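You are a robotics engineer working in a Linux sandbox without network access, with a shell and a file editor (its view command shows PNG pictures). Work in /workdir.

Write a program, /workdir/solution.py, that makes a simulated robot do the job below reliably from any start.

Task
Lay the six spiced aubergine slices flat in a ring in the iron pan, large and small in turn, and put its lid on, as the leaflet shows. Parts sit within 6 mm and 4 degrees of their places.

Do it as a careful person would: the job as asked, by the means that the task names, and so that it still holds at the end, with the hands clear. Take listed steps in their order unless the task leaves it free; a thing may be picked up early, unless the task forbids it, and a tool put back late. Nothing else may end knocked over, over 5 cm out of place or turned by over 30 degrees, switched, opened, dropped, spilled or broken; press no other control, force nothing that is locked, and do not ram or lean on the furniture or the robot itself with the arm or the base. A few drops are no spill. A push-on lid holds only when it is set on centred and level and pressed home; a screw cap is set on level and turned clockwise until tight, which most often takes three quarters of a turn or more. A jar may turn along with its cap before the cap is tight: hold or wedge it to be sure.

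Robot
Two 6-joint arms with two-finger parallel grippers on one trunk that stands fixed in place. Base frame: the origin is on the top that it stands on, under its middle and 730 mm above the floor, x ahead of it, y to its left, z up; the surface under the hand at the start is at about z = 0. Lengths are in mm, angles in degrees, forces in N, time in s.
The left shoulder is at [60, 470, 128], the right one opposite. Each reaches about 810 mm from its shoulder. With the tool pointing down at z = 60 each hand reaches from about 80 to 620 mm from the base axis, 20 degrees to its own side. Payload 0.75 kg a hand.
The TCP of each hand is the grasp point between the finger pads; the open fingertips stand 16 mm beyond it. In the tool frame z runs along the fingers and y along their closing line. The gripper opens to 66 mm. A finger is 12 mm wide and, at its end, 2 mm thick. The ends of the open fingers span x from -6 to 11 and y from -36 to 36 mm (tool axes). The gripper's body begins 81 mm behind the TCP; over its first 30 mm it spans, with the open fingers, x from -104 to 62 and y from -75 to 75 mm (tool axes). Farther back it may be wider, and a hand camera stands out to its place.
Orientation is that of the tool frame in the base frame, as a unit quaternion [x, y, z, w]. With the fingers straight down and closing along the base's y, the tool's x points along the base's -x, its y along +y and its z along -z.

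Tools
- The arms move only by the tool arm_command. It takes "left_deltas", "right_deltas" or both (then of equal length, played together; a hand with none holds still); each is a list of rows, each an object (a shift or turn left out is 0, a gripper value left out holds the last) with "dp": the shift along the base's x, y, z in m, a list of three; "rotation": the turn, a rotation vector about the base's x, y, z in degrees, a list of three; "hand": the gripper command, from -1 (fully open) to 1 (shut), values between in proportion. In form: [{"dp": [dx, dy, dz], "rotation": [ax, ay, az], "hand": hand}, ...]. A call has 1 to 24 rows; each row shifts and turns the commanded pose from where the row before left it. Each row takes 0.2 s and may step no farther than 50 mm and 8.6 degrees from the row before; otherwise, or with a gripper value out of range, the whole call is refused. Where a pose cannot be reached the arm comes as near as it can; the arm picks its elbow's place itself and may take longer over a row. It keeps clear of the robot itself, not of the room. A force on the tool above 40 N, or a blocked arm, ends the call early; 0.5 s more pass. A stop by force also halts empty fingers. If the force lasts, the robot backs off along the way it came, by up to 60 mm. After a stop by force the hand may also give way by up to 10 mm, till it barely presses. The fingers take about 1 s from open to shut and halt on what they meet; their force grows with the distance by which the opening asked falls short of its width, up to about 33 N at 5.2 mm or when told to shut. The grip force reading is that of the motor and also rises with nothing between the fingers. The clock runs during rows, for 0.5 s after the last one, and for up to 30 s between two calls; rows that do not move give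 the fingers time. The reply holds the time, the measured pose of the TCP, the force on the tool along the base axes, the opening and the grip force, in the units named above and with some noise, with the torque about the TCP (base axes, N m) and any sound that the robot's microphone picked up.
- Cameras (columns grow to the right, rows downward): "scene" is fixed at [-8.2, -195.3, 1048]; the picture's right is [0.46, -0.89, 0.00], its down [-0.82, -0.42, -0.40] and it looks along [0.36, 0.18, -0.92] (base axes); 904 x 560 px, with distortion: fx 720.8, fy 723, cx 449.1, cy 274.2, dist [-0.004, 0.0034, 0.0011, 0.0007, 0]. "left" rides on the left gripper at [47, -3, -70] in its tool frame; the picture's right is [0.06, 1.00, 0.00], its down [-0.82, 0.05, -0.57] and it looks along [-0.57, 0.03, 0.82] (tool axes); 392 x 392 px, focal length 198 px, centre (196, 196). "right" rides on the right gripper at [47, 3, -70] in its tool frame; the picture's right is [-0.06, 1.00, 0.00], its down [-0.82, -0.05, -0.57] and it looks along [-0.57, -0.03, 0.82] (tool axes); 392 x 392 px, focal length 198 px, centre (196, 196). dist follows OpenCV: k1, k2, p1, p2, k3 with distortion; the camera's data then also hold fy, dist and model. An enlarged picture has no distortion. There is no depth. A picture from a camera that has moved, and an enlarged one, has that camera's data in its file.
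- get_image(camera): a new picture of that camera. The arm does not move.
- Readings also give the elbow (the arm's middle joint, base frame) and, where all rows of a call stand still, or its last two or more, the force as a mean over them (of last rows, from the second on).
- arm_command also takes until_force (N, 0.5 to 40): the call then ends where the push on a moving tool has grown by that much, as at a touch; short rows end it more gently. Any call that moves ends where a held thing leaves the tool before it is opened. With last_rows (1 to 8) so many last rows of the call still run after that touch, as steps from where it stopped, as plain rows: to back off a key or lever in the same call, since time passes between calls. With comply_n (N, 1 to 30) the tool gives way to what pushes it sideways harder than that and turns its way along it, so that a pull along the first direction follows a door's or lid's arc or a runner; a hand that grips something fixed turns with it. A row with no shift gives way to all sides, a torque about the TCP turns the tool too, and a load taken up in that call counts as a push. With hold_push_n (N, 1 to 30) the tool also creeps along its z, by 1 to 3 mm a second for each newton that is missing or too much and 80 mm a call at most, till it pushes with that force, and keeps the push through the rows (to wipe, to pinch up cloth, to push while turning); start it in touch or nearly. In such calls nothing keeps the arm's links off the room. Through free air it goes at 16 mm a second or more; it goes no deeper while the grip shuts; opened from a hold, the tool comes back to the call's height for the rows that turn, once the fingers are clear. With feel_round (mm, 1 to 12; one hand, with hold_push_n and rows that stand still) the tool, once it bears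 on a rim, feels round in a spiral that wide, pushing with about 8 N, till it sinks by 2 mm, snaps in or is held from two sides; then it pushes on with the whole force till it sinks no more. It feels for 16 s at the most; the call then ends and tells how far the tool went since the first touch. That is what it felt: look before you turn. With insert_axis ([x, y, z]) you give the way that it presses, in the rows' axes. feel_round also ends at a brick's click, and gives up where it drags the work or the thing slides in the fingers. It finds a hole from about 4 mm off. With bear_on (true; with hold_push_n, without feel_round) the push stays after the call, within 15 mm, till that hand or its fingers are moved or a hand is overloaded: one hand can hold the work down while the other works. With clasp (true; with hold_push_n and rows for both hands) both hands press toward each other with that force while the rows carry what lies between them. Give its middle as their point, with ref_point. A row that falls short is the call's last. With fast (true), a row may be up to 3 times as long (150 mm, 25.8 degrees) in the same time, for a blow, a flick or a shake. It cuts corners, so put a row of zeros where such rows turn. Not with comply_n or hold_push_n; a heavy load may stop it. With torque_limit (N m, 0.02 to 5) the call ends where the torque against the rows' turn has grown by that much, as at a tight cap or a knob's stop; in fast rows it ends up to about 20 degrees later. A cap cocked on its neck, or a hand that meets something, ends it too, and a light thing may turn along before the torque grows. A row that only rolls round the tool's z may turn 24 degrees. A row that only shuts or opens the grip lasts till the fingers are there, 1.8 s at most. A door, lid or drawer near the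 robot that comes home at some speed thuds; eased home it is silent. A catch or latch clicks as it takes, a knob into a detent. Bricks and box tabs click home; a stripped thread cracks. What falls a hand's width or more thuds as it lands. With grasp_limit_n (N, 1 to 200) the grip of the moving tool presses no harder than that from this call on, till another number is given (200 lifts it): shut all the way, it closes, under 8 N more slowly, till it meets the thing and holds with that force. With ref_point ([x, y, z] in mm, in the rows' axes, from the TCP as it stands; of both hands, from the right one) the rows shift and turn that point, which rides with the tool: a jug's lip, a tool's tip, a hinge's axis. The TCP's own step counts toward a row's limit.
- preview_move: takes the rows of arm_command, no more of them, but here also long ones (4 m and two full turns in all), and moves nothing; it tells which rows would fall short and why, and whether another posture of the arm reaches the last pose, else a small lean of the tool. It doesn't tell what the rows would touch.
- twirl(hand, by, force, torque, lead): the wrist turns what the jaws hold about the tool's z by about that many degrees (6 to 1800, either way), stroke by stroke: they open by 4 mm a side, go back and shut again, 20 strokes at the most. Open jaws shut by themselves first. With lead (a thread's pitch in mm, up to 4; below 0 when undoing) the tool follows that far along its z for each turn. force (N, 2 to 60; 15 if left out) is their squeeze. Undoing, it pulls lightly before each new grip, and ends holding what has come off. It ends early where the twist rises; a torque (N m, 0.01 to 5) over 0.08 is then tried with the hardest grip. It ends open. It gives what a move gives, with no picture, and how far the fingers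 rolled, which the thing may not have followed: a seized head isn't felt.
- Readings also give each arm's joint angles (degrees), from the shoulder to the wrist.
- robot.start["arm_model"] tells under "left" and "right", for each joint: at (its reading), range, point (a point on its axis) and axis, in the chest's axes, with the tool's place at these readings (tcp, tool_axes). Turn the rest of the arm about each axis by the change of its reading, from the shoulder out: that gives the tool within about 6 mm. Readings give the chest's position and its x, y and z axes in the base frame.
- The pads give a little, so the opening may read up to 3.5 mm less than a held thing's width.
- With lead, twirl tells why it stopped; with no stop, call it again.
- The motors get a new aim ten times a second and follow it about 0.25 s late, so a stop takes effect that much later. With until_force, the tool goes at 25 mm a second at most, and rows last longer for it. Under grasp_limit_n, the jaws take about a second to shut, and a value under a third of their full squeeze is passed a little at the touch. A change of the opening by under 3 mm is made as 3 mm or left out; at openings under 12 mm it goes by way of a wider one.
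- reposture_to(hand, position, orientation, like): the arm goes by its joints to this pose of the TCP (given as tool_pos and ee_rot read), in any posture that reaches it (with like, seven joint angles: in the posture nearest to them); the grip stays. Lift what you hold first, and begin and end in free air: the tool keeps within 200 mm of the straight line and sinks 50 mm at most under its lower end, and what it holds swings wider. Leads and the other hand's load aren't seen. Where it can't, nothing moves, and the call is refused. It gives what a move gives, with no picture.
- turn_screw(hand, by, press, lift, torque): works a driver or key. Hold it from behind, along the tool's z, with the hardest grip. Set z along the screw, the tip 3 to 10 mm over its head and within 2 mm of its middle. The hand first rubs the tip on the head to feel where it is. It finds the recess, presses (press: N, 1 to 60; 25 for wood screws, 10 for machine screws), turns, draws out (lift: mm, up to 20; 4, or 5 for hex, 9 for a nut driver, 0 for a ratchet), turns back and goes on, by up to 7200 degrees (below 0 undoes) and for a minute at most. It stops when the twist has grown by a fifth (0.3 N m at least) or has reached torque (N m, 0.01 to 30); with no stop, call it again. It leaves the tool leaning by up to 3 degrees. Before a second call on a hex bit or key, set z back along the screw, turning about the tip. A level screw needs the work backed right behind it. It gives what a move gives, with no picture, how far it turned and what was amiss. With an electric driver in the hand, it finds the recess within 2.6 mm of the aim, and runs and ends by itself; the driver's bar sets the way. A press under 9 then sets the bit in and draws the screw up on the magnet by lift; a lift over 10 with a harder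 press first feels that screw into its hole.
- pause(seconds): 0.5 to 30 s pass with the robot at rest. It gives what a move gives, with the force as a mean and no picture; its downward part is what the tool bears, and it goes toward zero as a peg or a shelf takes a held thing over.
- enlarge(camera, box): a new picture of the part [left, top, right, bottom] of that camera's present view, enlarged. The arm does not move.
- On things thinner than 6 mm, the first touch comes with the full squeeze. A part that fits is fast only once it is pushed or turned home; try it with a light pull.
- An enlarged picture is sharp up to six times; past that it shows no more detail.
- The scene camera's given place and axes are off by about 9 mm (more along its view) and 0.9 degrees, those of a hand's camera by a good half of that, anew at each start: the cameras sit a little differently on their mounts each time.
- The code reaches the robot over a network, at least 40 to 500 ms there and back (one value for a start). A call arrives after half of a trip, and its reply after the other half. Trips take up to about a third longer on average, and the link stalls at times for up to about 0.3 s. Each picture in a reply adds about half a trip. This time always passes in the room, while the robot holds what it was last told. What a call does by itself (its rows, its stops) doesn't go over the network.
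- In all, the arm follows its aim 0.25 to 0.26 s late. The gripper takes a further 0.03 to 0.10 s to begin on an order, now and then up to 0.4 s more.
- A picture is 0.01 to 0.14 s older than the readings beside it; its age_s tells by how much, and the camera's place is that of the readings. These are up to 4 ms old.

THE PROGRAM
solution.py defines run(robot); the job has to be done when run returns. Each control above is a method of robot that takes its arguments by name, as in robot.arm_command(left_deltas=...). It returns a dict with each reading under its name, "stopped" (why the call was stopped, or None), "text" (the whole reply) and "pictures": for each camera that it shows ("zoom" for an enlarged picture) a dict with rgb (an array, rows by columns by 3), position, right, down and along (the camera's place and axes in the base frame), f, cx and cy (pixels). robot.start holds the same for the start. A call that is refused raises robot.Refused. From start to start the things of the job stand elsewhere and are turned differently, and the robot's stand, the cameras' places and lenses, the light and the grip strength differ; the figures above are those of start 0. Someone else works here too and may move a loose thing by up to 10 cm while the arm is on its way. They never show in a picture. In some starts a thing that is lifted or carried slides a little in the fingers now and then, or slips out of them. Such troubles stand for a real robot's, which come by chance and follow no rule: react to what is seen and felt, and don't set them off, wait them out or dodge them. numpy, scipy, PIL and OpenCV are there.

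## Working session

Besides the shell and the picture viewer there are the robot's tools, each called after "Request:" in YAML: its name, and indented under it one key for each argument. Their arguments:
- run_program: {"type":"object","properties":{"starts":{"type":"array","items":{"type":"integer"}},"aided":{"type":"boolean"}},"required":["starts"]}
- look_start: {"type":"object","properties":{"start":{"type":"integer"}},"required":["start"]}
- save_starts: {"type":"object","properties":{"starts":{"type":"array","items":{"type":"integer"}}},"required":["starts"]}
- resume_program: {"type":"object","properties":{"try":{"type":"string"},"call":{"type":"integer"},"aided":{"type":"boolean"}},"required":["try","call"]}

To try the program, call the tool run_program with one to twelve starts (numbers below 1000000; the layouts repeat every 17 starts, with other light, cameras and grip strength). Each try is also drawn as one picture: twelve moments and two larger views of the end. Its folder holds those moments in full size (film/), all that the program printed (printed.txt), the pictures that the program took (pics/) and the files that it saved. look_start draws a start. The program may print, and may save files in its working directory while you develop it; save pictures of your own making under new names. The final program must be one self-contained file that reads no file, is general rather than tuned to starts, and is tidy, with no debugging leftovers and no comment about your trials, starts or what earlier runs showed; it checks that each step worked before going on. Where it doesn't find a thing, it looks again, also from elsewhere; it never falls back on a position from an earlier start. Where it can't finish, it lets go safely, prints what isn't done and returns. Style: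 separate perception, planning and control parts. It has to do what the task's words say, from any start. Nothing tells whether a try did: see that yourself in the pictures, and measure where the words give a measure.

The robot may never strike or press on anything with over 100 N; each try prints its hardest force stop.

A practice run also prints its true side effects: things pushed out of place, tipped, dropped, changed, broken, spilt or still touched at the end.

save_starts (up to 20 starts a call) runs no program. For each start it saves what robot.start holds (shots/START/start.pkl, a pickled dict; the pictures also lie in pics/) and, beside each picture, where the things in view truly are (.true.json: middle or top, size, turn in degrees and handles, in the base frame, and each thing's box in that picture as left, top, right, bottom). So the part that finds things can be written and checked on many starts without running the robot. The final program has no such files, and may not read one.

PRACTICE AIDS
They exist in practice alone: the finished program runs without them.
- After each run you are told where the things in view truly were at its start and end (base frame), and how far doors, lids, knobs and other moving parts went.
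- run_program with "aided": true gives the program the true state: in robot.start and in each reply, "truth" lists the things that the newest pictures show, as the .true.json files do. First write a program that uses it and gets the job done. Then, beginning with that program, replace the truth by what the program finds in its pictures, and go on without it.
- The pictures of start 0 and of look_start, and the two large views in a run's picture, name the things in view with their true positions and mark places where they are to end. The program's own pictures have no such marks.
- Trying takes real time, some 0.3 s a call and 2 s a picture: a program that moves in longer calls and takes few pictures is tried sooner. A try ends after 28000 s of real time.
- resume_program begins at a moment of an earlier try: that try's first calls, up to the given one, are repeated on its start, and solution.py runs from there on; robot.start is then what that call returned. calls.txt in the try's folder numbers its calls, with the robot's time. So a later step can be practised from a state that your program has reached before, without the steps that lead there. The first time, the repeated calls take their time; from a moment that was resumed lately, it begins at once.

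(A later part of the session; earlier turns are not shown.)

```bash
cd /workdir; cat src/p1.py src/p2.py
```

```text
"""Lay six aubergine slices in a ring in the iron pan and put the lid on.

The arms' own readings are off by millimetres and degrees, so every picture of
a hand camera refines one estimate of both the things' poses and the arms'
errors. Moves are planned and carried out in that estimate.

Lengths are in mm. Poses are 4 x 4 matrices in the base frame. Angles are in
radians unless they are multiplied by DEG.
"""
from collections import namedtuple
from itertools import product

import cv2
import numpy as np
from scipy.ndimage import gaussian_filter1d, map_coordinates
from scipy.spatial.transform import Rotation

DEG = np.pi / 180
UP = np.array([0.0, 0.0, 1.0])
SIDES = {"left": 1, "right": -1}
SLICE_COUNT = 6
BOARD_TOP = 12.0
FULL_OPENING = 66.0
# The work lies this side of the leaflet, whose printed slices must not count.
FARTHEST_AHEAD = 555.0


class Trouble(Exception):
    """A step did not work out."""


# ---------------------------------------------------------------------------
# Geometry and kinematics
# ---------------------------------------------------------------------------

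def spin(vector):
    """The rotation matrix of a rotation vector."""
    return cv2.Rodrigues(np.array(vector, float))[0]


def spin_vector(matrix):
    return Rotation.from_matrix(matrix).as_rotvec()


def frame(position, axes=np.eye(3)):
    pose = np.eye(4)
    pose[:3, :3], pose[:3, 3] = axes, position
    return pose


def transform(pose, points):
    return np.asarray(points) @ pose[:3, :3].T + pose[:3, 3]


def inverse(pose):
    return frame(-pose[:3, 3] @ pose[:3, :3], pose[:3, :3].T)


def raised(pose, height):
    return frame(height * UP) @ pose


def gap_between(start, end):
    """The shift and the rotation vector that lead from one pose to another."""
    return end[:3, 3] - start[:3, 3], spin_vector(end[:3, :3] @ start[:3, :3].T)


def norm(vectors):
    return np.linalg.norm(vectors, axis=-1)


def unit(vectors):
    return vectors / np.maximum(norm(vectors), 1e-9)[..., None]


def nearest_rotation(columns):
    u, _, vt = np.linalg.svd(np.transpose(columns))
    return u @ vt


def spokes(count):
    """Level unit vectors, evenly spread round the vertical."""
    angles = np.arange(count) * 2 * np.pi / count
    return np.stack([np.cos(angles), np.sin(angles), np.zeros(count)], axis=1)


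def tool_axes(heading, lean):
    """Fingers down, leaning toward the heading and closing level, across it."""
    return spin(heading * UP) @ spin([0, np.pi - lean, 0])


class Chain:
    """Forward and inverse kinematics of one arm."""

    def __init__(self, model, chest):
        self.moving = [j for j, (low, high) in enumerate(model["range"]) if high > low]
        self.home = np.array(model["at"])[self.moving] * DEG
        self.limits = np.array(model["range"])[self.moving] * DEG
        self.axes = unit(np.array(model["axis"])[self.moving])
        self.points = np.array(model["point"])[self.moving] + chest
        self.tool = frame(np.add(model["tcp"], chest), nearest_rotation(model["tool_axes"]))
        self.shoulder = self.points[1]

    def links(self, joints):
        """The tool's pose, each joint's axis and a point on each axis."""
        turn, shift = np.eye(3), np.zeros(3)
        axes, points = np.empty((6, 3)), np.empty((6, 3))
        for j, angle in enumerate(joints - self.home):
            axes[j], points[j] = turn @ self.axes[j], turn @ self.points[j] + shift
            turn = turn @ spin(self.axes[j] * angle)
            shift = points[j] - turn @ self.points[j]
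        return frame(shift, turn) @ self.tool, axes, points

    def pose(self, joints):
        return self.links(joints)[0]

    def solve(self, pose, seed):
        """The joint angles near the seed that give the pose, or None."""
        joints = np.array(seed, float)
        for _ in range(30):
            tool, axes, points = self.links(joints)
            shift, turn = gap_between(tool, pose)
            error = np.r_[shift, 200 * turn]
            if norm(error) < 0.02:
                within = (joints > self.limits[:, 0]) & (joints < self.limits[:, 1])
                return joints if within.all() else None
            jacobian = np.hstack([np.cross(axes, tool[:3, 3] - points), 200 * axes]).T
            step = np.linalg.solve(jacobian.T @ jacobian + 10 * np.eye(6), jacobian.T @ error)
            joints += step * min(1.0, 0.4 / np.abs(step).max())
        return None


# ---------------------------------------------------------------------------
# Perception: the shapes of the things
# ---------------------------------------------------------------------------

# A stretch of visible edge in a thing's own frame. The picture's layer of that
# name falls off along `outward`; `rough` is how far (mm) the real edge strays.
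Outline = namedtuple("Outline", "layer points tangents outward rough")


def circle(layer, radius, height, count, rough, keep=slice(None)):
    outward = spokes(count)[keep]
    return Outline(layer, outward * radius + height * UP, np.cross(UP, outward), outward, rough)


def cylinder_distance(points, radius, bottom, top):
    """The signed distance of points from a cylinder round the z axis."""
    radial = norm(points[..., :2]) - radius
    axial = np.maximum(bottom - points[..., 2], points[..., 2] - top)
    outside = np.hypot(np.maximum(radial, 0), np.maximum(axial, 0))
    return outside + np.minimum(np.maximum(radial, axial), 0)


class Thing:
    """Something whose pose is estimated.

    Its seven parameters are x, y, z, two tilts, the yaw and how much wider
    than its nominal outline it is. Each kind tells its outlines as seen from
    an eye, the distance of points from it, and the doubt about its parameters
    when it has just been found.
    """

    # How far it may shift or turn unnoticed between two pictures.
    WANDER = np.array([0.15, 0.15, 0.02, 0, 0, 0, 0])

    def __init__(self):
        self.in_view = False
        self.held_by = None
        self.frozen_tool = None

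    def trust(self):
        """How much its edges weigh in a fit."""
        return 1.0

    def demands(self):
        """The least share of its outline to be in sight, and of that to be found."""
        return 0.3, 0.65

    @staticmethod
    def pose_at(params):
        return frame(params[:3], spin([params[3], params[4], 0]) @ spin(params[5] * UP))

    @staticmethod
    def params_at(pose, wider):
        normal = pose[:3, 2]
        tilt = unit(np.cross(UP, normal)) * np.arccos(np.clip(normal[2], -1, 1))
        yaw = spin_vector(spin(tilt).T @ pose[:3, :3])[2]
        return np.r_[pose[:3, 3], tilt[:2], yaw, wider]


class Slice(Thing):
    """An aubergine slice; its origin is its middle."""

    HALF_HEIGHT = 9.0
    RADIUS = {"large": 27.4, "small": 21.6}

    def __init__(self, size, stray):
        super().__init__()
        self.size, self.radius, self.stray = size, self.RADIUS[size], stray

    def doubt(self):
        """A slice that has strayed may lie on anything, and aslant."""
        height, tilt = (8.0, 10 * DEG) if self.stray else (2.0, 1 * DEG)
        return np.array([30, 30, height, tilt, tilt, 1e-3, 0.4])

    def outlines(self, eye):
        return [circle("yellow", self.radius, self.HALF_HEIGHT, 40, 1.2)]

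    def distance(self, points):
        return cylinder_distance(points, self.radius + 0.5, -self.HALF_HEIGHT, self.HALF_HEIGHT)


class Pan(Thing):
    """The iron pan; its origin is the middle of its floor, its handles lie along y."""

    FLOOR = BOARD_TOP + 3.0
    FLOOR_RADIUS, RIM_RADIUS, RIM_HEIGHT, DEPTH = 98.7, 122.5, 45.7, 47.0
    LID_SEAT = 48.0
    WALL_SLOPE = 24 * DEG
    HANDLE_REACH, HANDLE_HALF_WIDTH, HANDLE_HEIGHT, HANDLE_TUBE = 152.2, 29.9, 38.7, 4.0

    def __init__(self):
        super().__init__()
        self.handles_found = False
        self.covered = False

    def doubt(self):
        return np.array([50, 50, 0.5, 0.1 * DEG, 0.1 * DEG, 3 * DEG, 0.1])

    def demands(self):
        return (0.08, 0.65) if self.handles_found else (0.3, 0.7)

    def outlines(self, eye):
        outward = spokes(120)
        sight = unit(eye - outward * self.FLOOR_RADIUS)
        wall = UP * np.sin(self.WALL_SLOPE) - outward * np.cos(self.WALL_SLOPE)
        inside_shows = (sight * wall).sum(axis=1) > 0.05
        lines = [circle("oil", self.FLOOR_RADIUS, 0.2, 120, 0.8, inside_shows)]
        if not self.covered:
            lines.append(circle("dark", self.RIM_RADIUS, self.RIM_HEIGHT, 120, 0.5, inside_shows))
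        if self.handles_found:
            lines.append(self.handle_outline(eye))
        return lines

    def handle_outline(self, eye):
        legs = [(x * self.HANDLE_HALF_WIDTH, y) for x in (-1, 1) for y in (129, 133, 137)]
        bar = [(x, self.HANDLE_REACH) for x in np.linspace(-16, 16, 5)]
        middles = np.array([(x, end * y, self.HANDLE_HEIGHT)
                            for end in (-1, 1) for x, y in legs + bar])
        tangents = np.array(([(0.0, 1, 0)] * len(legs) + [(1.0, 0, 0)] * len(bar)) * 2)
        across = unit(np.cross(tangents, middles - eye))
        outward = np.vstack([across, -across])
        points = np.tile(middles, (2, 1)) + self.HANDLE_TUBE * outward
        return Outline("dark", points, np.tile(tangents, (2, 1)), outward, 0.3)

    def distance(self, points):
        radial, height = norm(points[..., :2]), points[..., 2]
        to_wall = ((self.FLOOR_RADIUS - radial) * np.cos(self.WALL_SLOPE)
                   + height * np.sin(self.WALL_SLOPE))
        body = np.maximum(cylinder_distance(points, self.RIM_RADIUS, -3, self.DEPTH), to_wall)
        beyond = np.abs(points - [0, 0, self.HANDLE_HEIGHT]) - self.HANDLE_TUBE
        beyond -= [self.HANDLE_HALF_WIDTH, self.HANDLE_REACH, 0]
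        handles = np.maximum(norm(np.maximum(beyond, 0)), self.RIM_RADIUS - 3 - radial)
        return np.minimum(body, handles)


class Lid(Thing):
    """The glass lid; its origin is the middle of the underside of its steel flange."""

    LIP, RADIUS, INNER_RADIUS, FLANGE = 8.0, 125.5, 112.5, 2.6
    KNOB_RADIUS, KNOB_BOTTOM, KNOB_TOP = 19.5, 34.6, 51.7
    # Ways to lean on the pan, as the origin's height and the tilt away from the pan.
    LEANINGS = [(42, 11.5 * DEG), (52, 17 * DEG), (62, 11 * DEG), (67, 3 * DEG)]

    def __init__(self, on_pan):
        super().__init__()
        self.on_pan = on_pan

    def doubt(self):
        height, tilt = (0.2, 0.05 * DEG) if self.on_pan else (5.0, 3 * DEG)
        return np.array([50, 50, height, tilt, tilt, 1e-3, 0.1])

    def trust(self):
        return 0.3 if self.on_pan else 1.0

    def demands(self):
        return (0.6, 0.62) if self.on_pan else (0.3, 0.7)

    def outlines(self, eye):
        """The black knob shows on light ground, the flange's inner edge on the dark pan."""
        outer = circle("steel", self.RADIUS, self.FLANGE, 120, 0.7)
        if self.on_pan:
            return [outer, circle("black", self.INNER_RADIUS, 0, 120, 2.0)]
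        side_shows = spokes(48) @ eye > self.KNOB_RADIUS
        return [outer, circle("dark", self.KNOB_RADIUS, self.KNOB_TOP, 48, 0.4, ~side_shows),
                circle("dark", self.KNOB_RADIUS, self.KNOB_BOTTOM, 48, 0.6, side_shows)]

    def distance(self, points):
        knob = cylinder_distance(points, self.KNOB_RADIUS, self.KNOB_BOTTOM - 12, self.KNOB_TOP + 2)
        ring = cylinder_distance(points, self.RADIUS, -self.LIP, self.FLANGE + 2)
        return np.minimum(knob, np.maximum(ring, self.INNER_RADIUS - norm(points[..., :2])))


class Fingers(Thing):
    """The two fingers at some opening, in tool axes about a given origin."""

    # One finger's outline as its camera sees it; y counts from the pad's face.
    CORNERS = np.array([[19.0, 24.8, -37.3], [8.03, 2.01, 16], [8.03, 0, 16], [-1.68, 0, 16],
                        [-21.1, 5.34, -38], [-24, 8, -55], [0, 70, -45], [18, 70, -37]])

    def __init__(self, opening, origin):
        super().__init__()
        self.corners = [(self.CORNERS + [0, opening / 2, 0]) * [1, side, 1] - origin
                        for side in (-1, 1)]

    def outlines(self, eye):
        lines = []
        for corners, side in zip(self.corners, (-1, 1)):
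            for first, shares in ((0, np.linspace(0.31, 0.96, 24)), (2, np.linspace(0.25, 0.75, 5)),
                                  (3, np.linspace(0.05, 0.9, 24))):
                along = corners[first + 1] - corners[first]
                points = corners[first] + np.outer(shares, along)
                outward = unit(np.cross(points - eye, along)) * side
                lines.append(Outline("dark", points, np.tile(unit(along), (len(shares), 1)),
                                     outward, 0.0))
        return lines


# ---------------------------------------------------------------------------
# Perception: measuring in pictures
# ---------------------------------------------------------------------------

class Picture:
    """One picture of a hand camera, split into layers that bring out edges."""

    LEAST_CONTRAST = {"yellow": 3.0, "dark": 3.0, "black": 3.0, "oil": 1.5, "steel": 3.0}

    def __init__(self, shot):
        self.focal = np.array([shot["f"], shot.get("fy", shot["f"])])
        self.centre = np.array([shot["cx"], shot["cy"]])
        self.read_camera = frame(shot["position"], nearest_rotation(
            [shot["right"], shot["down"], shot["along"]]))
        red, green, blue = cv2.split(np.asarray(shot["rgb"], np.float32))
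        warm = (red + green) / 2
        self.grey = (red + green + blue) / 3
        self.yellowness = np.maximum(warm - blue, 0)
        self.chroma = cv2.GaussianBlur((warm - blue) / (warm + blue + 10), (0, 0), 1)
        self.layers = {"yellow": 8 * np.sqrt(self.yellowness), "oil": 100 * self.chroma,
                       "dark": -16 * np.sqrt(self.grey + 4), "steel": 16 * np.sqrt(self.grey + 4),
                       "black": -40 * np.log(self.grey + 6)}
        self.free = np.ones(self.grey.shape, np.float32)
        self.free[[0, -1]] = self.free[:, [0, -1]] = 0

    def project(self, camera, points):
        local = transform(inverse(camera), points)
        pixels = self.centre + self.focal * local[..., :2] / np.maximum(local[..., 2:], 1)
        return np.where(local[..., 2:] > 1, pixels, -1e4)

    def cast(self, camera, pixels, height):
        """Where the rays through some pixels meet a level plane."""
        flat = (pixels - self.centre) / self.focal
        rays = np.concatenate([flat, np.ones_like(flat[..., :1])], axis=-1) @ camera[:3, :3].T
        return camera[:3, 3] + rays * (height - camera[2, 3]) / np.minimum(rays[..., 2:], -1e-3)

    @staticmethod
    def sample(layer, pixels):
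        where = [pixels[..., 1] - 0.5, pixels[..., 0] - 0.5]
        return map_coordinates(layer, where, order=1, mode="nearest")

    def shows(self, pixels):
        return self.sample(self.free, pixels) > 0.99

    def cover(self, polygon, margin=4):
        """Mark a part of the picture as hidden."""
        polygon = np.round(polygon).astype(np.int32)
        cv2.fillPoly(self.free, [polygon], 0)
        cv2.polylines(self.free, [polygon], True, 0, 2 * margin)

    def find_edges(self, layer, pixels, normals, window):
        """The best edge along each normal, and whether it is a clear one."""
        offsets = np.arange(-window - 2, window + 2.01, 0.5)
        track = pixels[:, None] + offsets[:, None] * normals[:, None]
        slope = -2 * gaussian_filter1d(self.sample(self.layers[layer], track), 1.6, order=1)
        slope = (np.abs(slope) if layer == "steel" else slope) * self.shows(track)
        slope, offsets = slope[:, 3:-3], offsets[3:-3]
        before, peak, after, offsets = slope[:, :-2], slope[:, 1:-1], slope[:, 2:], offsets[1:-1]
        if layer == "steel":
            # The ring is lighter or darker than its ground and has several
            # edges side by side, of which the outermost is wanted.
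            score = np.minimum(peak, 6) * np.exp(0.3 * offsets / window)
        else:
            score = peak * np.exp(-0.5 * (offsets / window) ** 2)
        score *= (peak >= np.maximum(before, after)) & (before * after > 0)
        best = np.arange(len(pixels)), score.argmax(axis=1)
        fine = 0.5 * (before - after)[best] / np.minimum((before - 2 * peak + after)[best], -1e-6)
        marks = pixels + (offsets[best[1]] + 0.5 * np.clip(fine, -1, 1))[:, None] * normals
        return marks, (score[best] > 0) & (peak[best] > self.LEAST_CONTRAST[layer])


class Sighting:
    """The edges of one thing in one picture, and the parameters that fit them."""

    # Less of an outline than this can confirm a place, but not show that the thing has moved.
    GLIMPSE = 0.3

    def __init__(self, picture, camera, thing, guess, spread, hidden=None, narrow=False):
        self.picture, self.camera, self.thing = picture, camera, thing
        self.params, self.seen, self.match = np.array(guess, float), 0.0, 0.0
        stiffness = np.linalg.inv(spread)
        for window in [4.0, 3.0, 3.0] if narrow else self.windows(spread):
            if not self.measure(window, hidden):
                return
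            for _ in range(2):
                errors, slopes = self.weighted(self.camera, self.params, max(2.0, window / 2))
                self.params -= np.linalg.solve(
                    slopes.T @ slopes + stiffness,
                    slopes.T @ errors + stiffness @ (self.params - guess))
        self.clear &= np.abs(self.residuals(camera, self.params)[0]) < 1.2 * self.noise
        self.seen, self.match = len(self.clear) / self.total, self.clear.mean()
        if self.seen < self.GLIMPSE and (self.params - guess) @ stiffness @ (self.params - guess) > 9:
            self.match = 0.0

    def convincing(self):
        least_seen, least_match = self.thing.demands()
        return self.seen > least_seen and self.match > least_match

    def windows(self, spread):
        """Search widths in pixels, from what the uncertainty calls for down to the finest."""
        scale = self.picture.focal[0] / max(norm(self.params[:3] - self.camera[:3, 3]), 90)
        widest = 2.5 * scale * np.sqrt(np.diag(spread)[:3].max())
        return [5.0 * k for k in (4, 3, 2) if widest > 5 * (k - 1)] + [6.0, 4.0, 3.0]

    def measure(self, window, hidden):
        picture, pose = self.picture, Thing.pose_at(self.params)
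        view = inverse(pose) @ self.camera
        parts, self.total = [], 0
        for line in self.thing.outlines(view[:3, 3]):
            self.total += len(line.points)
            points = line.points + self.params[6] * line.outward
            pixels = picture.project(view, points)
            keep = picture.shows(pixels)
            if hidden and keep.any():
                keep[keep] = ~hidden(transform(pose, points[keep]))
            if not keep.any():
                continue
            points, pixels, outward = points[keep], pixels[keep], line.outward[keep]
            along = picture.project(view, points + 0.1 * line.tangents[keep]) - pixels
            away = picture.project(view, points + 0.1 * outward) - pixels
            normals = unit(along[:, ::-1] * [1, -1])
            normals *= np.sign((normals * away).sum(axis=1))[:, None]
            marks, clear = picture.find_edges(line.layer, pixels, normals, window)
            noise = np.hypot(1.0, line.rough * picture.focal[0] / norm(points - view[:3, 3]))
            parts.append((line.points[keep], outward, marks, normals, noise, clear))
        if sum(len(part[0]) for part in parts) < 8:
            return False
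        self.points, self.outward, self.marks, self.normals, self.noise, self.clear = map(
            np.concatenate, zip(*parts))
        return True

    def residuals(self, camera, params):
        """Each edge's distance (pixels) from the outline and its slope by the parameters."""
        pose = Thing.pose_at(params)
        points = transform(pose, self.points + params[6] * self.outward)
        errors = ((self.picture.project(camera, points) - self.marks) * self.normals).sum(axis=1)
        local = transform(inverse(camera), points)
        lateral = self.normals * self.picture.focal / local[:, 2:]
        deep = -(lateral * local[:, :2]).sum(axis=1) / local[:, 2]
        by_shift = np.c_[lateral, deep] @ camera[:3, :3].T
        by_turn = np.cross(points - params[:3], by_shift)
        by_width = (by_shift * (self.outward @ pose[:3, :3].T)).sum(axis=1)
        return errors, np.c_[by_shift, by_turn, by_width]

    def weighted(self, camera, params, tolerance):
        errors, slopes = self.residuals(camera, params)
        weights = self.thing.trust() * self.clear / np.hypot(self.noise, errors / tolerance)
        return errors * weights, slopes * weights[:, None]


def blob_borders(picture, layer, levels, least_area):
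    """The unhidden border pixels of all regions where a layer tops each level."""
    for level in levels:
        mask = ((layer > level) & (picture.free > 0)).astype(np.uint8)
        for contour in cv2.findContours(mask, cv2.RETR_LIST, cv2.CHAIN_APPROX_NONE)[0]:
            if cv2.contourArea(contour, True) < -least_area:
                pixels = contour[:, 0] + 0.5
                beside = pixels[:, None] + [(2, 0), (-2, 0), (0, 2), (0, -2)]
                pixels = pixels[picture.shows(beside).all(axis=1)]
                if len(pixels) >= 20:
                    yield pixels


def fit_circle(points):
    """Centre and radius of a level circle through most of the points, and their scatter."""
    weights, design = np.ones(len(points)), np.c_[2 * points[:, :2], np.ones(len(points))]
    for _ in range(4):
        centre = np.linalg.lstsq(design * weights[:, None],
                                 (points[:, :2] ** 2).sum(axis=1) * weights, rcond=None)[0][:2]
        radii = norm(points[:, :2] - centre)
        radius = np.median(radii)
        weights = 1 / (1 + ((radii - radius) / 2) ** 2)
    return centre, radius, np.percentile(np.abs(radii - radius), 80)


def find_discs(picture, camera, layer, levels, height, smallest, largest):
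    """Round blobs at some height as (centre, radius), the roundest first."""
    found = []
    for pixels in blob_borders(picture, layer, levels, 100):
        points = picture.cast(camera, pixels, height)
        centre, radius, scatter = fit_circle(points)
        bearings = np.arctan2(*(points[:, :2] - centre).T)
        arc = np.count_nonzero(np.histogram(bearings, 24, (-np.pi, np.pi))[0]) / 24
        if smallest < radius < largest and scatter < 0.13 * radius and arc > 0.45:
            found.append((scatter / radius / arc, np.r_[centre, height], radius))
    discs = []
    for _, centre, radius in sorted(found, key=lambda disc: disc[0]):
        if all(norm(centre - other) > radius for other, _ in discs):
            discs.append((centre, radius))
    return discs


def find_slices(picture, camera, height):
    """The slices in a picture as (middle, size), given the height of their middles."""
    layer = cv2.GaussianBlur(picture.yellowness, (0, 0), 1)
    levels, top = (50, 62, 76, 92, 110, 130), height + Slice.HALF_HEIGHT
    found = []
    for centre, radius in find_discs(picture, camera, layer, levels, top, 17, 34):
        face = picture.project(camera, centre + 0.6 * radius * spokes(16))
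        face = face[picture.shows(face)]
        vivid = len(face) and np.median(picture.sample(picture.chroma, face)) > 0.45
        if vivid and centre[0] < FARTHEST_AHEAD:
            size = min(Slice.RADIUS, key=lambda name: abs(Slice.RADIUS[name] - radius))
            found.append((centre - Slice.HALF_HEIGHT * UP, size))
    return found


def find_knobs(picture, camera):
    """The middles (pixels) of dark blobs that have the size of the lid's knob."""
    layer, knobs = -cv2.GaussianBlur(picture.grey, (0, 0), 1), []
    height = BOARD_TOP + Lid.LIP + Lid.KNOB_TOP
    for pixels in blob_borders(picture, layer, (-120, -90, -65, -45, -30, -20), 100):
        points = picture.cast(camera, pixels, height)[:, :2].astype(np.float32)
        centre, sides, _ = cv2.minAreaRect(points)
        pixel = picture.project(camera, np.r_[centre, height])
        if 32 < min(sides) < 56 and max(sides) < 80 and all(norm(pixel - p) > 3 for p in knobs):
            knobs.append(pixel)
    return knobs[:5]


def find_pans(picture, camera):
    """Places where the pan may be: a dark ring with brighter ground round it."""
    cell, height = 4.0, Pan.FLOOR + Pan.RIM_HEIGHT
    steps = np.arange(-130, 131) * cell
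    ground = np.stack(np.broadcast_arrays(steps + camera[0, 3], (steps + camera[1, 3])[:, None],
                                          height), axis=-1)
    pixels = picture.project(camera, ground)
    valid = picture.shows(pixels).astype(np.float32)
    light = np.log(picture.sample(picture.grey, pixels) + 10) * valid
    radii = np.hypot(*np.mgrid[-45:46, -45:46]) * cell / Pan.RIM_RADIUS

    def band(inner, outer):
        kernel = ((radii > inner) & (radii < outer)).astype(np.float32)
        count = cv2.filter2D(valid, -1, kernel, borderType=cv2.BORDER_CONSTANT)
        total = cv2.filter2D(light, -1, kernel, borderType=cv2.BORDER_CONSTANT)
        return total / np.maximum(count, 1), count / kernel.sum()

    places = []
    for scale in (1.0, 0.93, 1.08):
        wall, wall_share = band(0.82 * scale, 0.98 * scale)
        round_it, round_share = band(1.02 * scale, 1.2 * scale)
        score = (round_it - wall) * np.minimum(np.minimum(wall_share, round_share), 0.5)
        if score.max() > 0.2:
            places.append((score.max(), ground.reshape(-1, 3)[score.argmax()]))
    return [place - Pan.RIM_HEIGHT * UP for _, place in sorted(places, key=lambda p: -p[0])]


def find_handles(picture, camera, centre, near):
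    """The pan's yaw, of its two alike the one nearer to a given yaw, or None."""
    pan, scores = Pan(), []
    yaws = near + np.arange(-90, 90, 1.0) * DEG
    for yaw in yaws:
        view = inverse(frame(centre, spin(yaw * UP))) @ camera
        line = pan.handle_outline(view[:3, 3])
        inner, outer = (picture.project(view, line.points + k * line.outward) for k in (-3.5, 3.5))
        step = picture.sample(picture.layers["dark"], inner) - picture.sample(
            picture.layers["dark"], outer)
        step = (step * picture.shows(inner) * picture.shows(outer)).reshape(2, -1)
        scores.append(np.clip(step.min(axis=0) / 40, -0.5, 1).sum())
    scores = gaussian_filter1d(np.array(scores), 1.5, mode="wrap")
    return yaws[scores.argmax()] if scores.max() > 5 else None
```

```bash
cd /workdir; cat src/p3.py
```

```text
# ---------------------------------------------------------------------------
# Perception: one estimate of the things and of the arms' errors
# ---------------------------------------------------------------------------

class Belief:
    """A Gaussian over several blocks of numbers, each with an owner."""

    def __init__(self):
        self.mean, self.cov, self.index = np.zeros(0), np.zeros((0, 0)), {}

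    def __getitem__(self, owner):
        return self.mean[self.index[owner]]

    def put(self, owner, mean, sigma):
        """Start a block afresh, independent of all the others."""
        self.drop(owner)
        self.index[owner] = len(self.mean) + np.arange(len(mean))
        self.mean = np.r_[self.mean, mean]
        self.cov = np.pad(self.cov, (0, len(mean)))
        self.loosen(owner, sigma)

    def drop(self, owner):
        keep = np.ones(len(self.mean), bool)
        keep[self.index.pop(owner, [])] = False
        self.mean, self.cov = self.mean[keep], self.cov[np.ix_(keep, keep)]
        self.index = {other: np.cumsum(keep)[old] - 1 for other, old in self.index.items()}

    def loosen(self, owner, sigma, fade=1.0):
        """Let a block fade toward zero and grow less certain."""
        factor, index = np.ones(len(self.mean)), self.index[owner]
        factor[index] = fade
        self.mean, self.cov = self.mean * factor, self.cov * np.outer(factor, factor)
        self.cov[index, index] += np.square(sigma)


class ArmErrors:
    """How an arm's true pose and its camera's true place differ from the readings.

    Its parameters are six lasting and six drifting joint offsets, the sag of
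    shoulder and elbow, and a shift of the whole arm.
    """

    DRIFT = np.r_[np.zeros(6), np.array([0.12, 0.2, 0.2, 0.35, 0.35, 0.35]) * DEG, np.zeros(5)]
    SIGMA = np.r_[np.array([1.5, 2, 2, 3.5, 3.5, 3.5]) * DEG, DRIFT[6:12], DEG, DEG, 2, 2, 2]
    LOAD = np.r_[0, 0.7 * DEG, 0.7 * DEG, 0.7 * DEG, DEG, 0.3 * DEG, np.zeros(11)]

    def __init__(self, chain, read_tool, read_camera):
        self.chain = chain
        self.read_mount = inverse(read_tool) @ read_camera
        self.mount, self.mount_match = self.read_mount, 0.0
        self.last_joints = chain.home

    def mixing(self, joints):
        """The matrix that turns the parameters into joint offsets."""
        points = self.chain.links(joints)[2]
        sag = np.zeros((6, 5))
        sag[1, 0] = norm((points[4] - points[1])[:2]) / 500 - 0.8
        sag[2, 1] = norm((points[4] - points[2])[:2]) / 300 - 0.9
        return np.hstack([np.eye(6), np.eye(6), sag])

    def tool(self, joints, params):
        return frame(params[-3:]) @ self.chain.pose(joints + self.mixing(joints) @ params)

    def joints_for(self, tool, params, seed):
        """The joint readings at which the tool truly has a pose, or None."""
        joints = self.chain.solve(frame(-params[-3:]) @ tool, seed)
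        return None if joints is None else joints - self.mixing(joints) @ params

    def leverage(self, joints, params, point):
        """How a point fixed to the tool shifts and turns with the parameters."""
        mixing = self.mixing(joints)
        _, axes, points = self.chain.links(joints + mixing @ params)
        leverage = np.hstack([np.cross(axes, point - points), axes]).T @ mixing
        leverage[:3, -3:] = np.eye(3)
        return leverage

    def calibrate(self, picture, opening):
        """Find the camera's place on the gripper from its view of the fingers."""
        origin = self.read_mount[:3, 3]
        spread = np.diag(np.r_[[5.0] * 3, [0.35 * DEG] * 3, 0.01] ** 2)
        camera, fingers = frame(-origin) @ self.read_mount, Fingers(opening, origin)

        def fit(shift):
            return Sighting(picture, camera, fingers, np.r_[shift, np.zeros(4)], spread)

        sightings = [fit(shift) for shift in product((-10.0, 0.0, 10.0), repeat=3)]
        sighting = fit(max(sightings, key=lambda s: s.match * s.seen).params[:3])
        if sighting.match > self.mount_match:
            self.mount = frame(origin) @ inverse(Thing.pose_at(sighting.params)) @ camera
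            self.mount_match = sighting.match


class Scene:
    """What is known of the things and the arms, kept up to date from pictures."""

    # Doubt about a thing's parameters once it is gripped, and what a fit may add to it.
    HELD = np.array([2, 1.5, 1.5, 1.5 * DEG, 1.5 * DEG, 1e-3, 0.15])
    SLACK = np.array([2.5, 2.5, 1.0, 0.5 * DEG, 0.5 * DEG, 1.0 * DEG, 0.1])
    SLICE_HEIGHT = BOARD_TOP + 3.5 + Slice.HALF_HEIGHT
    # Of the pan's two alike yaws, the ring is laid out by the one nearer to this.
    PAN_YAW = -107 * DEG

    def __init__(self, errors):
        self.errors, self.belief = errors, Belief()
        self.slices, self.pan, self.lid = [], None, None
        self.lid_wanted = self.all_slices_found = False
        for side in errors:
            self.belief.put(side, np.zeros(len(ArmErrors.SIGMA)), ArmErrors.SIGMA)

    def things(self):
        return [thing for thing in [self.pan, self.lid] + self.slices if thing]

    def pose(self, thing):
        return Thing.pose_at(self.belief[thing])

    def place(self, thing):
        return self.belief[thing][:3]

    def tool(self, side, joints):
        return self.errors[side].tool(joints, self.belief[side])

    def joints_for(self, side, tool, seed):
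        return self.errors[side].joints_for(tool, self.belief[side], seed)

    def in_hand(self, thing):
        """A held thing's pose in the tool frame."""
        return inverse(thing.frozen_tool) @ self.pose(thing)

    def present_pose(self, thing, joints):
        """A thing's pose, given the joint angles of the arm that may be holding it."""
        if thing.held_by:
            return self.tool(thing.held_by, joints) @ self.in_hand(thing)
        return self.pose(thing)

    def clearance(self, points, but=()):
        """Each point's distance from the nearest thing at rest."""
        least = np.full(points.shape[:-1], np.inf)
        for thing in self.things():
            if thing not in but and not thing.held_by:
                least = np.minimum(least, thing.distance(transform(inverse(self.pose(thing)), points)))
        return least

    def contents(self):
        """The slices that rest in the pan, each with its place in the pan's frame."""
        if not self.pan:
            return {}
        places = {thing: transform(inverse(self.pose(self.pan)), self.place(thing))
                  for thing in self.slices if not thing.held_by}
        return {thing: at for thing, at in places.items() if norm(at[:2]) < Pan.RIM_RADIUS}

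    def carry_along(self, contents):
        """If the pan has been moved, what lay in it has gone with it."""
        for thing, local in contents.items():
            place = transform(self.pose(self.pan), local)
            if norm(place - self.place(thing)) > 6:
                self.belief.mean[self.belief.index[thing][:2]] = place[:2]
                self.belief.loosen(thing, np.r_[4, 4, np.zeros(5)])

    def add(self, thing, place, tilt=(0, 0), yaw=0.0):
        self.belief.put(thing, np.r_[place, tilt[:2], yaw, 0], thing.doubt())
        return thing

    def forget(self, thing):
        self.belief.drop(thing)
        self.slices = [other for other in self.slices if other is not thing]
        self.pan = None if thing is self.pan else self.pan
        self.lid = None if thing is self.lid else self.lid

    def merge_doubles(self):
        """Of two slices that are believed to lie in one place, keep the one known longer."""
        resting = [thing for thing in self.slices if not thing.held_by]
        places = [self.place(thing) for thing in resting]
        for k, thing in enumerate(resting):
            if any(norm(place - places[k]) < 1.5 * Slice.HALF_HEIGHT for place in places[:k]):
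                self.forget(thing)
        self.all_slices_found |= len(self.slices) >= SLICE_COUNT

    def attach(self, thing, side, joints):
        """From now on the thing's pose counts from the tool's present pose."""
        thing.held_by, thing.frozen_tool = side, self.tool(side, joints)
        self.belief.put(thing, self.belief[thing], self.HELD)

    def detach(self, thing, joints, height):
        """The thing now rests level where the hand is, with its origin at a height."""
        place = self.present_pose(thing, joints)[:2, 3]
        if thing is self.lid:
            thing.on_pan = height > Pan.FLOOR + Pan.DEPTH / 2
        else:
            thing.stray = False
        self.belief.put(thing, np.r_[place, height, 0, 0, 0, self.belief[thing][6]],
                        np.minimum(thing.doubt(), [4, 4, 1, 1, 1, 1, 1]))
        thing.held_by = thing.frozen_tool = None

    def observe(self, side, shot, joints, opening):
        """Take in a picture of one hand's camera."""
        errors, picture = self.errors[side], Picture(shot)
        joints = errors.chain.solve(picture.read_camera @ inverse(errors.read_mount), joints)
        fade = np.exp(-0.05 - norm(joints - errors.last_joints) / (40 * DEG))
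        errors.last_joints = joints
        self.belief.loosen(side, errors.DRIFT * np.sqrt(1 - fade ** 2), np.where(errors.DRIFT, fade, 1))
        for thing in self.things():
            self.belief.loosen(thing, thing.WANDER)
            thing.in_view = False
        for corners in Fingers(opening, 0).corners:
            picture.cover(picture.project(errors.mount, corners))
        View(self, side, joints, picture).read()


class View:
    """Finds the things in one picture and folds what it measures into the scene."""

    # Things seen at a flatter angle than this are passed over.
    LEAST_STEEPNESS = 33 * DEG

    def __init__(self, scene, side, joints, picture):
        self.scene, self.belief, self.picture = scene, scene.belief, picture
        self.side, self.joints, self.errors = side, joints, scene.errors[side]
        self.held = next((thing for thing in scene.things() if thing.held_by == side), None)

    def read(self):
        if isinstance(self.held, Slice):
            self.read_held_slice()
        self.fuse(self.read_lid())
        contents = self.scene.contents()
        self.fuse(self.read_pan())
        self.read_handles()
        self.scene.carry_along(contents)
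        self.fuse(self.read_slices())
        self.scene.merge_doubles()

    def camera(self, thing=None, mean=None):
        if thing and thing.held_by:
            return thing.frozen_tool @ self.errors.mount
        params = (self.belief.mean if mean is None else mean)[self.belief.index[self.side]]
        return self.errors.tool(self.joints, params) @ self.errors.mount

    def faces(self, place):
        return unit(self.camera()[:3, 3] - place)[2] > np.sin(self.LEAST_STEEPNESS)

    def leverage(self, thing, mean):
        """How a thing's pose, as the camera sees it, changes with all that is estimated."""
        own, arm = self.belief.index[thing], self.belief.index[self.side]
        leverage = np.zeros((7, len(mean)))
        leverage[:, own] = np.eye(7)
        if not thing.held_by:
            leverage[:6, arm] = -self.errors.leverage(self.joints, mean[arm], mean[own[:3]])
        return leverage

    def spread(self, thing):
        """The covariance of a thing's pose as the camera sees it."""
        leverage = self.leverage(thing, self.belief.mean)
        return leverage @ self.belief.cov @ leverage.T

    def hidden(self, points, but):
        """Which points lie behind things other than some."""
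        eye = self.camera()[:3, 3]
        shares = np.arange(3.0, 130, 4)[:, None] / norm(eye - points)[:, None, None]
        rays = points[:, None] + np.minimum(shares, 0.8) * (eye - points)[:, None]
        least = self.scene.clearance(rays, but)
        if self.held:
            held = self.scene.present_pose(self.held, self.joints)
            least = np.minimum(least, self.held.distance(transform(inverse(held), rays)))
        return least.min(axis=1) < 2.5

    def sight(self, thing, place=None, former=None, narrow=False):
        """Fit a thing's outline, starting from where it is believed to be or from a place."""
        guess, spread = self.belief[thing], self.spread(thing) + np.diag(Scene.SLACK ** 2)
        if place is not None:
            guess[:2] = place[:2]
            spread[:2], spread[:, :2] = 0, 0
            spread[[0, 1], [0, 1]] = (4.0 if isinstance(thing, Slice) else 12.0) ** 2
        but = [thing, former, self.scene.pan if isinstance(thing, Lid) and thing.on_pan else None]
        hidden = None if thing.held_by else lambda points: self.hidden(points, but)
        return Sighting(self.picture, self.camera(thing), thing, guess, spread, hidden, narrow)

    def best(self, sightings):
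        return max(filter(Sighting.convincing, sightings), key=lambda s: s.match, default=None)

    def jumped(self, sighting):
        """Whether a thing is farther from its believed place than doubt can account for."""
        shift = (sighting.params - self.belief[sighting.thing])[:2]
        spread = self.spread(sighting.thing)[:2, :2] + 0.5 ** 2 * np.eye(2)
        return sighting.seen >= Sighting.GLIMPSE and shift @ np.linalg.solve(spread, shift) > 12

    def fuse(self, sightings):
        """Update the belief; a thing that does not fit in is taken to have been moved."""
        if not sightings:
            return
        belief, mean = self.belief, self.belief.mean.copy()
        for sighting in sightings:
            sighting.thing.in_view = True
            if sighting.thing.held_by or self.jumped(sighting):
                index = belief.index[sighting.thing][:5 if sighting.thing.held_by else 2]
                mean[index] = sighting.params[:len(index)]
        jumps = np.square(mean - belief.mean)
        for tolerance in (30, 10, 3, 3, 3, 3, 3):
            stiffness = np.linalg.inv(belief.cov + np.diag(jumps))
            hessian, gradient = stiffness.copy(), stiffness @ (mean - belief.mean)
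            for sighting in sightings:
                thing = sighting.thing
                errors, slopes = sighting.weighted(
                    self.camera(thing, mean), mean[belief.index[thing]], tolerance)
                slopes = slopes @ self.leverage(thing, mean)
                hessian += slopes.T @ slopes
                gradient += slopes.T @ errors
            mean -= np.linalg.solve(hessian, gradient)
            jumps = np.square(jumps * (stiffness @ (mean - belief.mean))) / 3
        belief.mean, belief.cov = mean, np.linalg.inv(hessian)

    def read_held_slice(self):
        sighting = self.sight(self.held)
        if sighting.seen > 0.2 and sighting.match > 0.5:
            self.fuse([sighting])
        rims = [circle("", self.held.radius, k * Slice.HALF_HEIGHT, 24, 0).points for k in (-1, 1)]
        view = inverse(self.scene.in_hand(self.held)) @ self.errors.mount
        pixels = self.picture.project(view, np.vstack(rims)).astype(np.float32)
        self.picture.cover(cv2.convexHull(pixels)[:, 0], 6)

    def read_pan(self):
        pan = self.scene.pan
        sighting = pan and self.faces(self.scene.place(pan)) and self.best([self.sight_pan(pan)])
        sighting = sighting or self.find_pan()
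        if sighting and norm((sighting.params - self.belief[sighting.thing])[:2]) > 6:
            sighting.thing.handles_found &= not self.jumped(sighting)
        if self.scene.pan:
            pan = self.scene.pan
            pan.covered = self.under_lid(sighting.params if sighting else self.belief[pan])
        return [sighting] if sighting else []

    def under_lid(self, place):
        """Whether the lid would hide the rim of a pan at a place."""
        lid = self.scene.lid
        if not lid or lid.held_by not in (None, self.side):
            return False
        apart = self.scene.present_pose(lid, self.joints)[:2, 3] - place[:2]
        return norm(apart) < Pan.RIM_RADIUS + Lid.INNER_RADIUS

    def sight_pan(self, pan, place=None):
        pan.covered = self.under_lid(self.belief[pan] if place is None else place)
        return self.sight(pan, place)

    def find_pan(self):
        """Seek the pan anywhere in the picture, whichever way it is turned."""
        scene = self.scene
        places = list(filter(self.faces, find_pans(self.picture, self.camera())))
        if not places:
            return None
        pan = scene.pan or scene.add(Pan(), places[0], yaw=Scene.PAN_YAW)
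        handles_were_found, pan.handles_found = pan.handles_found, False
        sighting = self.best([self.sight_pan(pan, place) for place in places])
        if sighting:
            scene.pan = pan
        elif scene.pan:
            pan.handles_found = handles_were_found
        else:
            scene.forget(pan)
        return sighting

    def read_handles(self):
        pan = self.scene.pan
        if pan and pan.in_view and not pan.handles_found:
            params = self.belief[pan]
            yaw = find_handles(self.picture, self.camera(), params[:3], params[5])
            if yaw is not None:
                pan.handles_found = True
                self.belief.mean[self.belief.index[pan][5]] = yaw
                self.belief.loosen(pan, np.eye(7)[5] * 2 * DEG)

    def read_lid(self):
        scene, lid, sighting = self.scene, self.scene.lid, None
        if not scene.lid_wanted or lid and lid.held_by:
            return []
        if lid and self.faces(scene.place(lid)):
            sighting = self.best([self.sight(lid)])
            if not sighting and not lid.on_pan:
                sighting = self.best([self.sight(lid, narrow=True)])
        sighting = sighting or self.find_lid()
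        return [sighting] if sighting else []

    def lid_guesses(self):
        """Places and tilts of the lid that would explain a blob like its knob."""
        camera, pan = self.camera(), self.scene.place(self.scene.pan)
        knob_height = (Lid.KNOB_BOTTOM + Lid.KNOB_TOP) / 2
        for pixel in find_knobs(self.picture, camera):
            for height, tilt in [(BOARD_TOP + Lid.LIP, 0)] + Lid.LEANINGS:
                knob = self.picture.cast(camera, pixel, height + knob_height)
                away = (knob - pan) * [1, 1, 0]
                turn = np.cross(UP, unit(away)) * tilt
                if tilt == 0 or norm(away) < Pan.HANDLE_REACH + Lid.RADIUS:
                    yield knob - knob_height * spin(turn)[:, 2], turn

    def find_lid(self):
        """Seek the lid anywhere in the picture; what is found replaces what was believed."""
        scene, former = self.scene, self.scene.lid
        guesses = [(Lid(on_pan=False), place, tilt) for place, tilt in self.lid_guesses()]
        guesses.append((Lid(on_pan=True), scene.place(scene.pan) + Pan.LID_SEAT * UP, (0, 0)))
        candidates = [scene.add(*guess) for guess in guesses if self.faces(guess[1])]
        sighting = self.best([self.sight(lid, scene.place(lid), former) for lid in candidates])
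        if sighting:
            candidates.remove(sighting.thing)
            candidates += [former] if former else []
            scene.lid = sighting.thing
        for lid in candidates:
            scene.forget(lid)
        return sighting

    def read_slices(self):
        scene, places = self.scene, {}
        known = [thing for thing in scene.slices if not thing.held_by]
        for place, size in find_slices(self.picture, self.camera(), Scene.SLICE_HEIGHT):
            near = [thing for thing in known if norm((scene.place(thing) - place)[:2]) < 22]
            if not self.faces(place):
                continue
            if near and near[0].size != size:
                known.remove(near[0])
                scene.forget(near.pop(0))
            if not near:
                near = [scene.add(Slice(size, scene.all_slices_found), place)]
                scene.slices += near
            places[near[0]] = place
        sightings = []
        for thing in list(scene.slices):
            if not thing.held_by and (thing in places or self.faces(scene.place(thing))):
                sighting = self.sight(thing, places.get(thing))
                if sighting.convincing():
                    sightings.append(sighting)
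                elif thing not in known or sighting.seen > 0.6 and sighting.match < 0.4:
                    scene.forget(thing)
        return sightings
```

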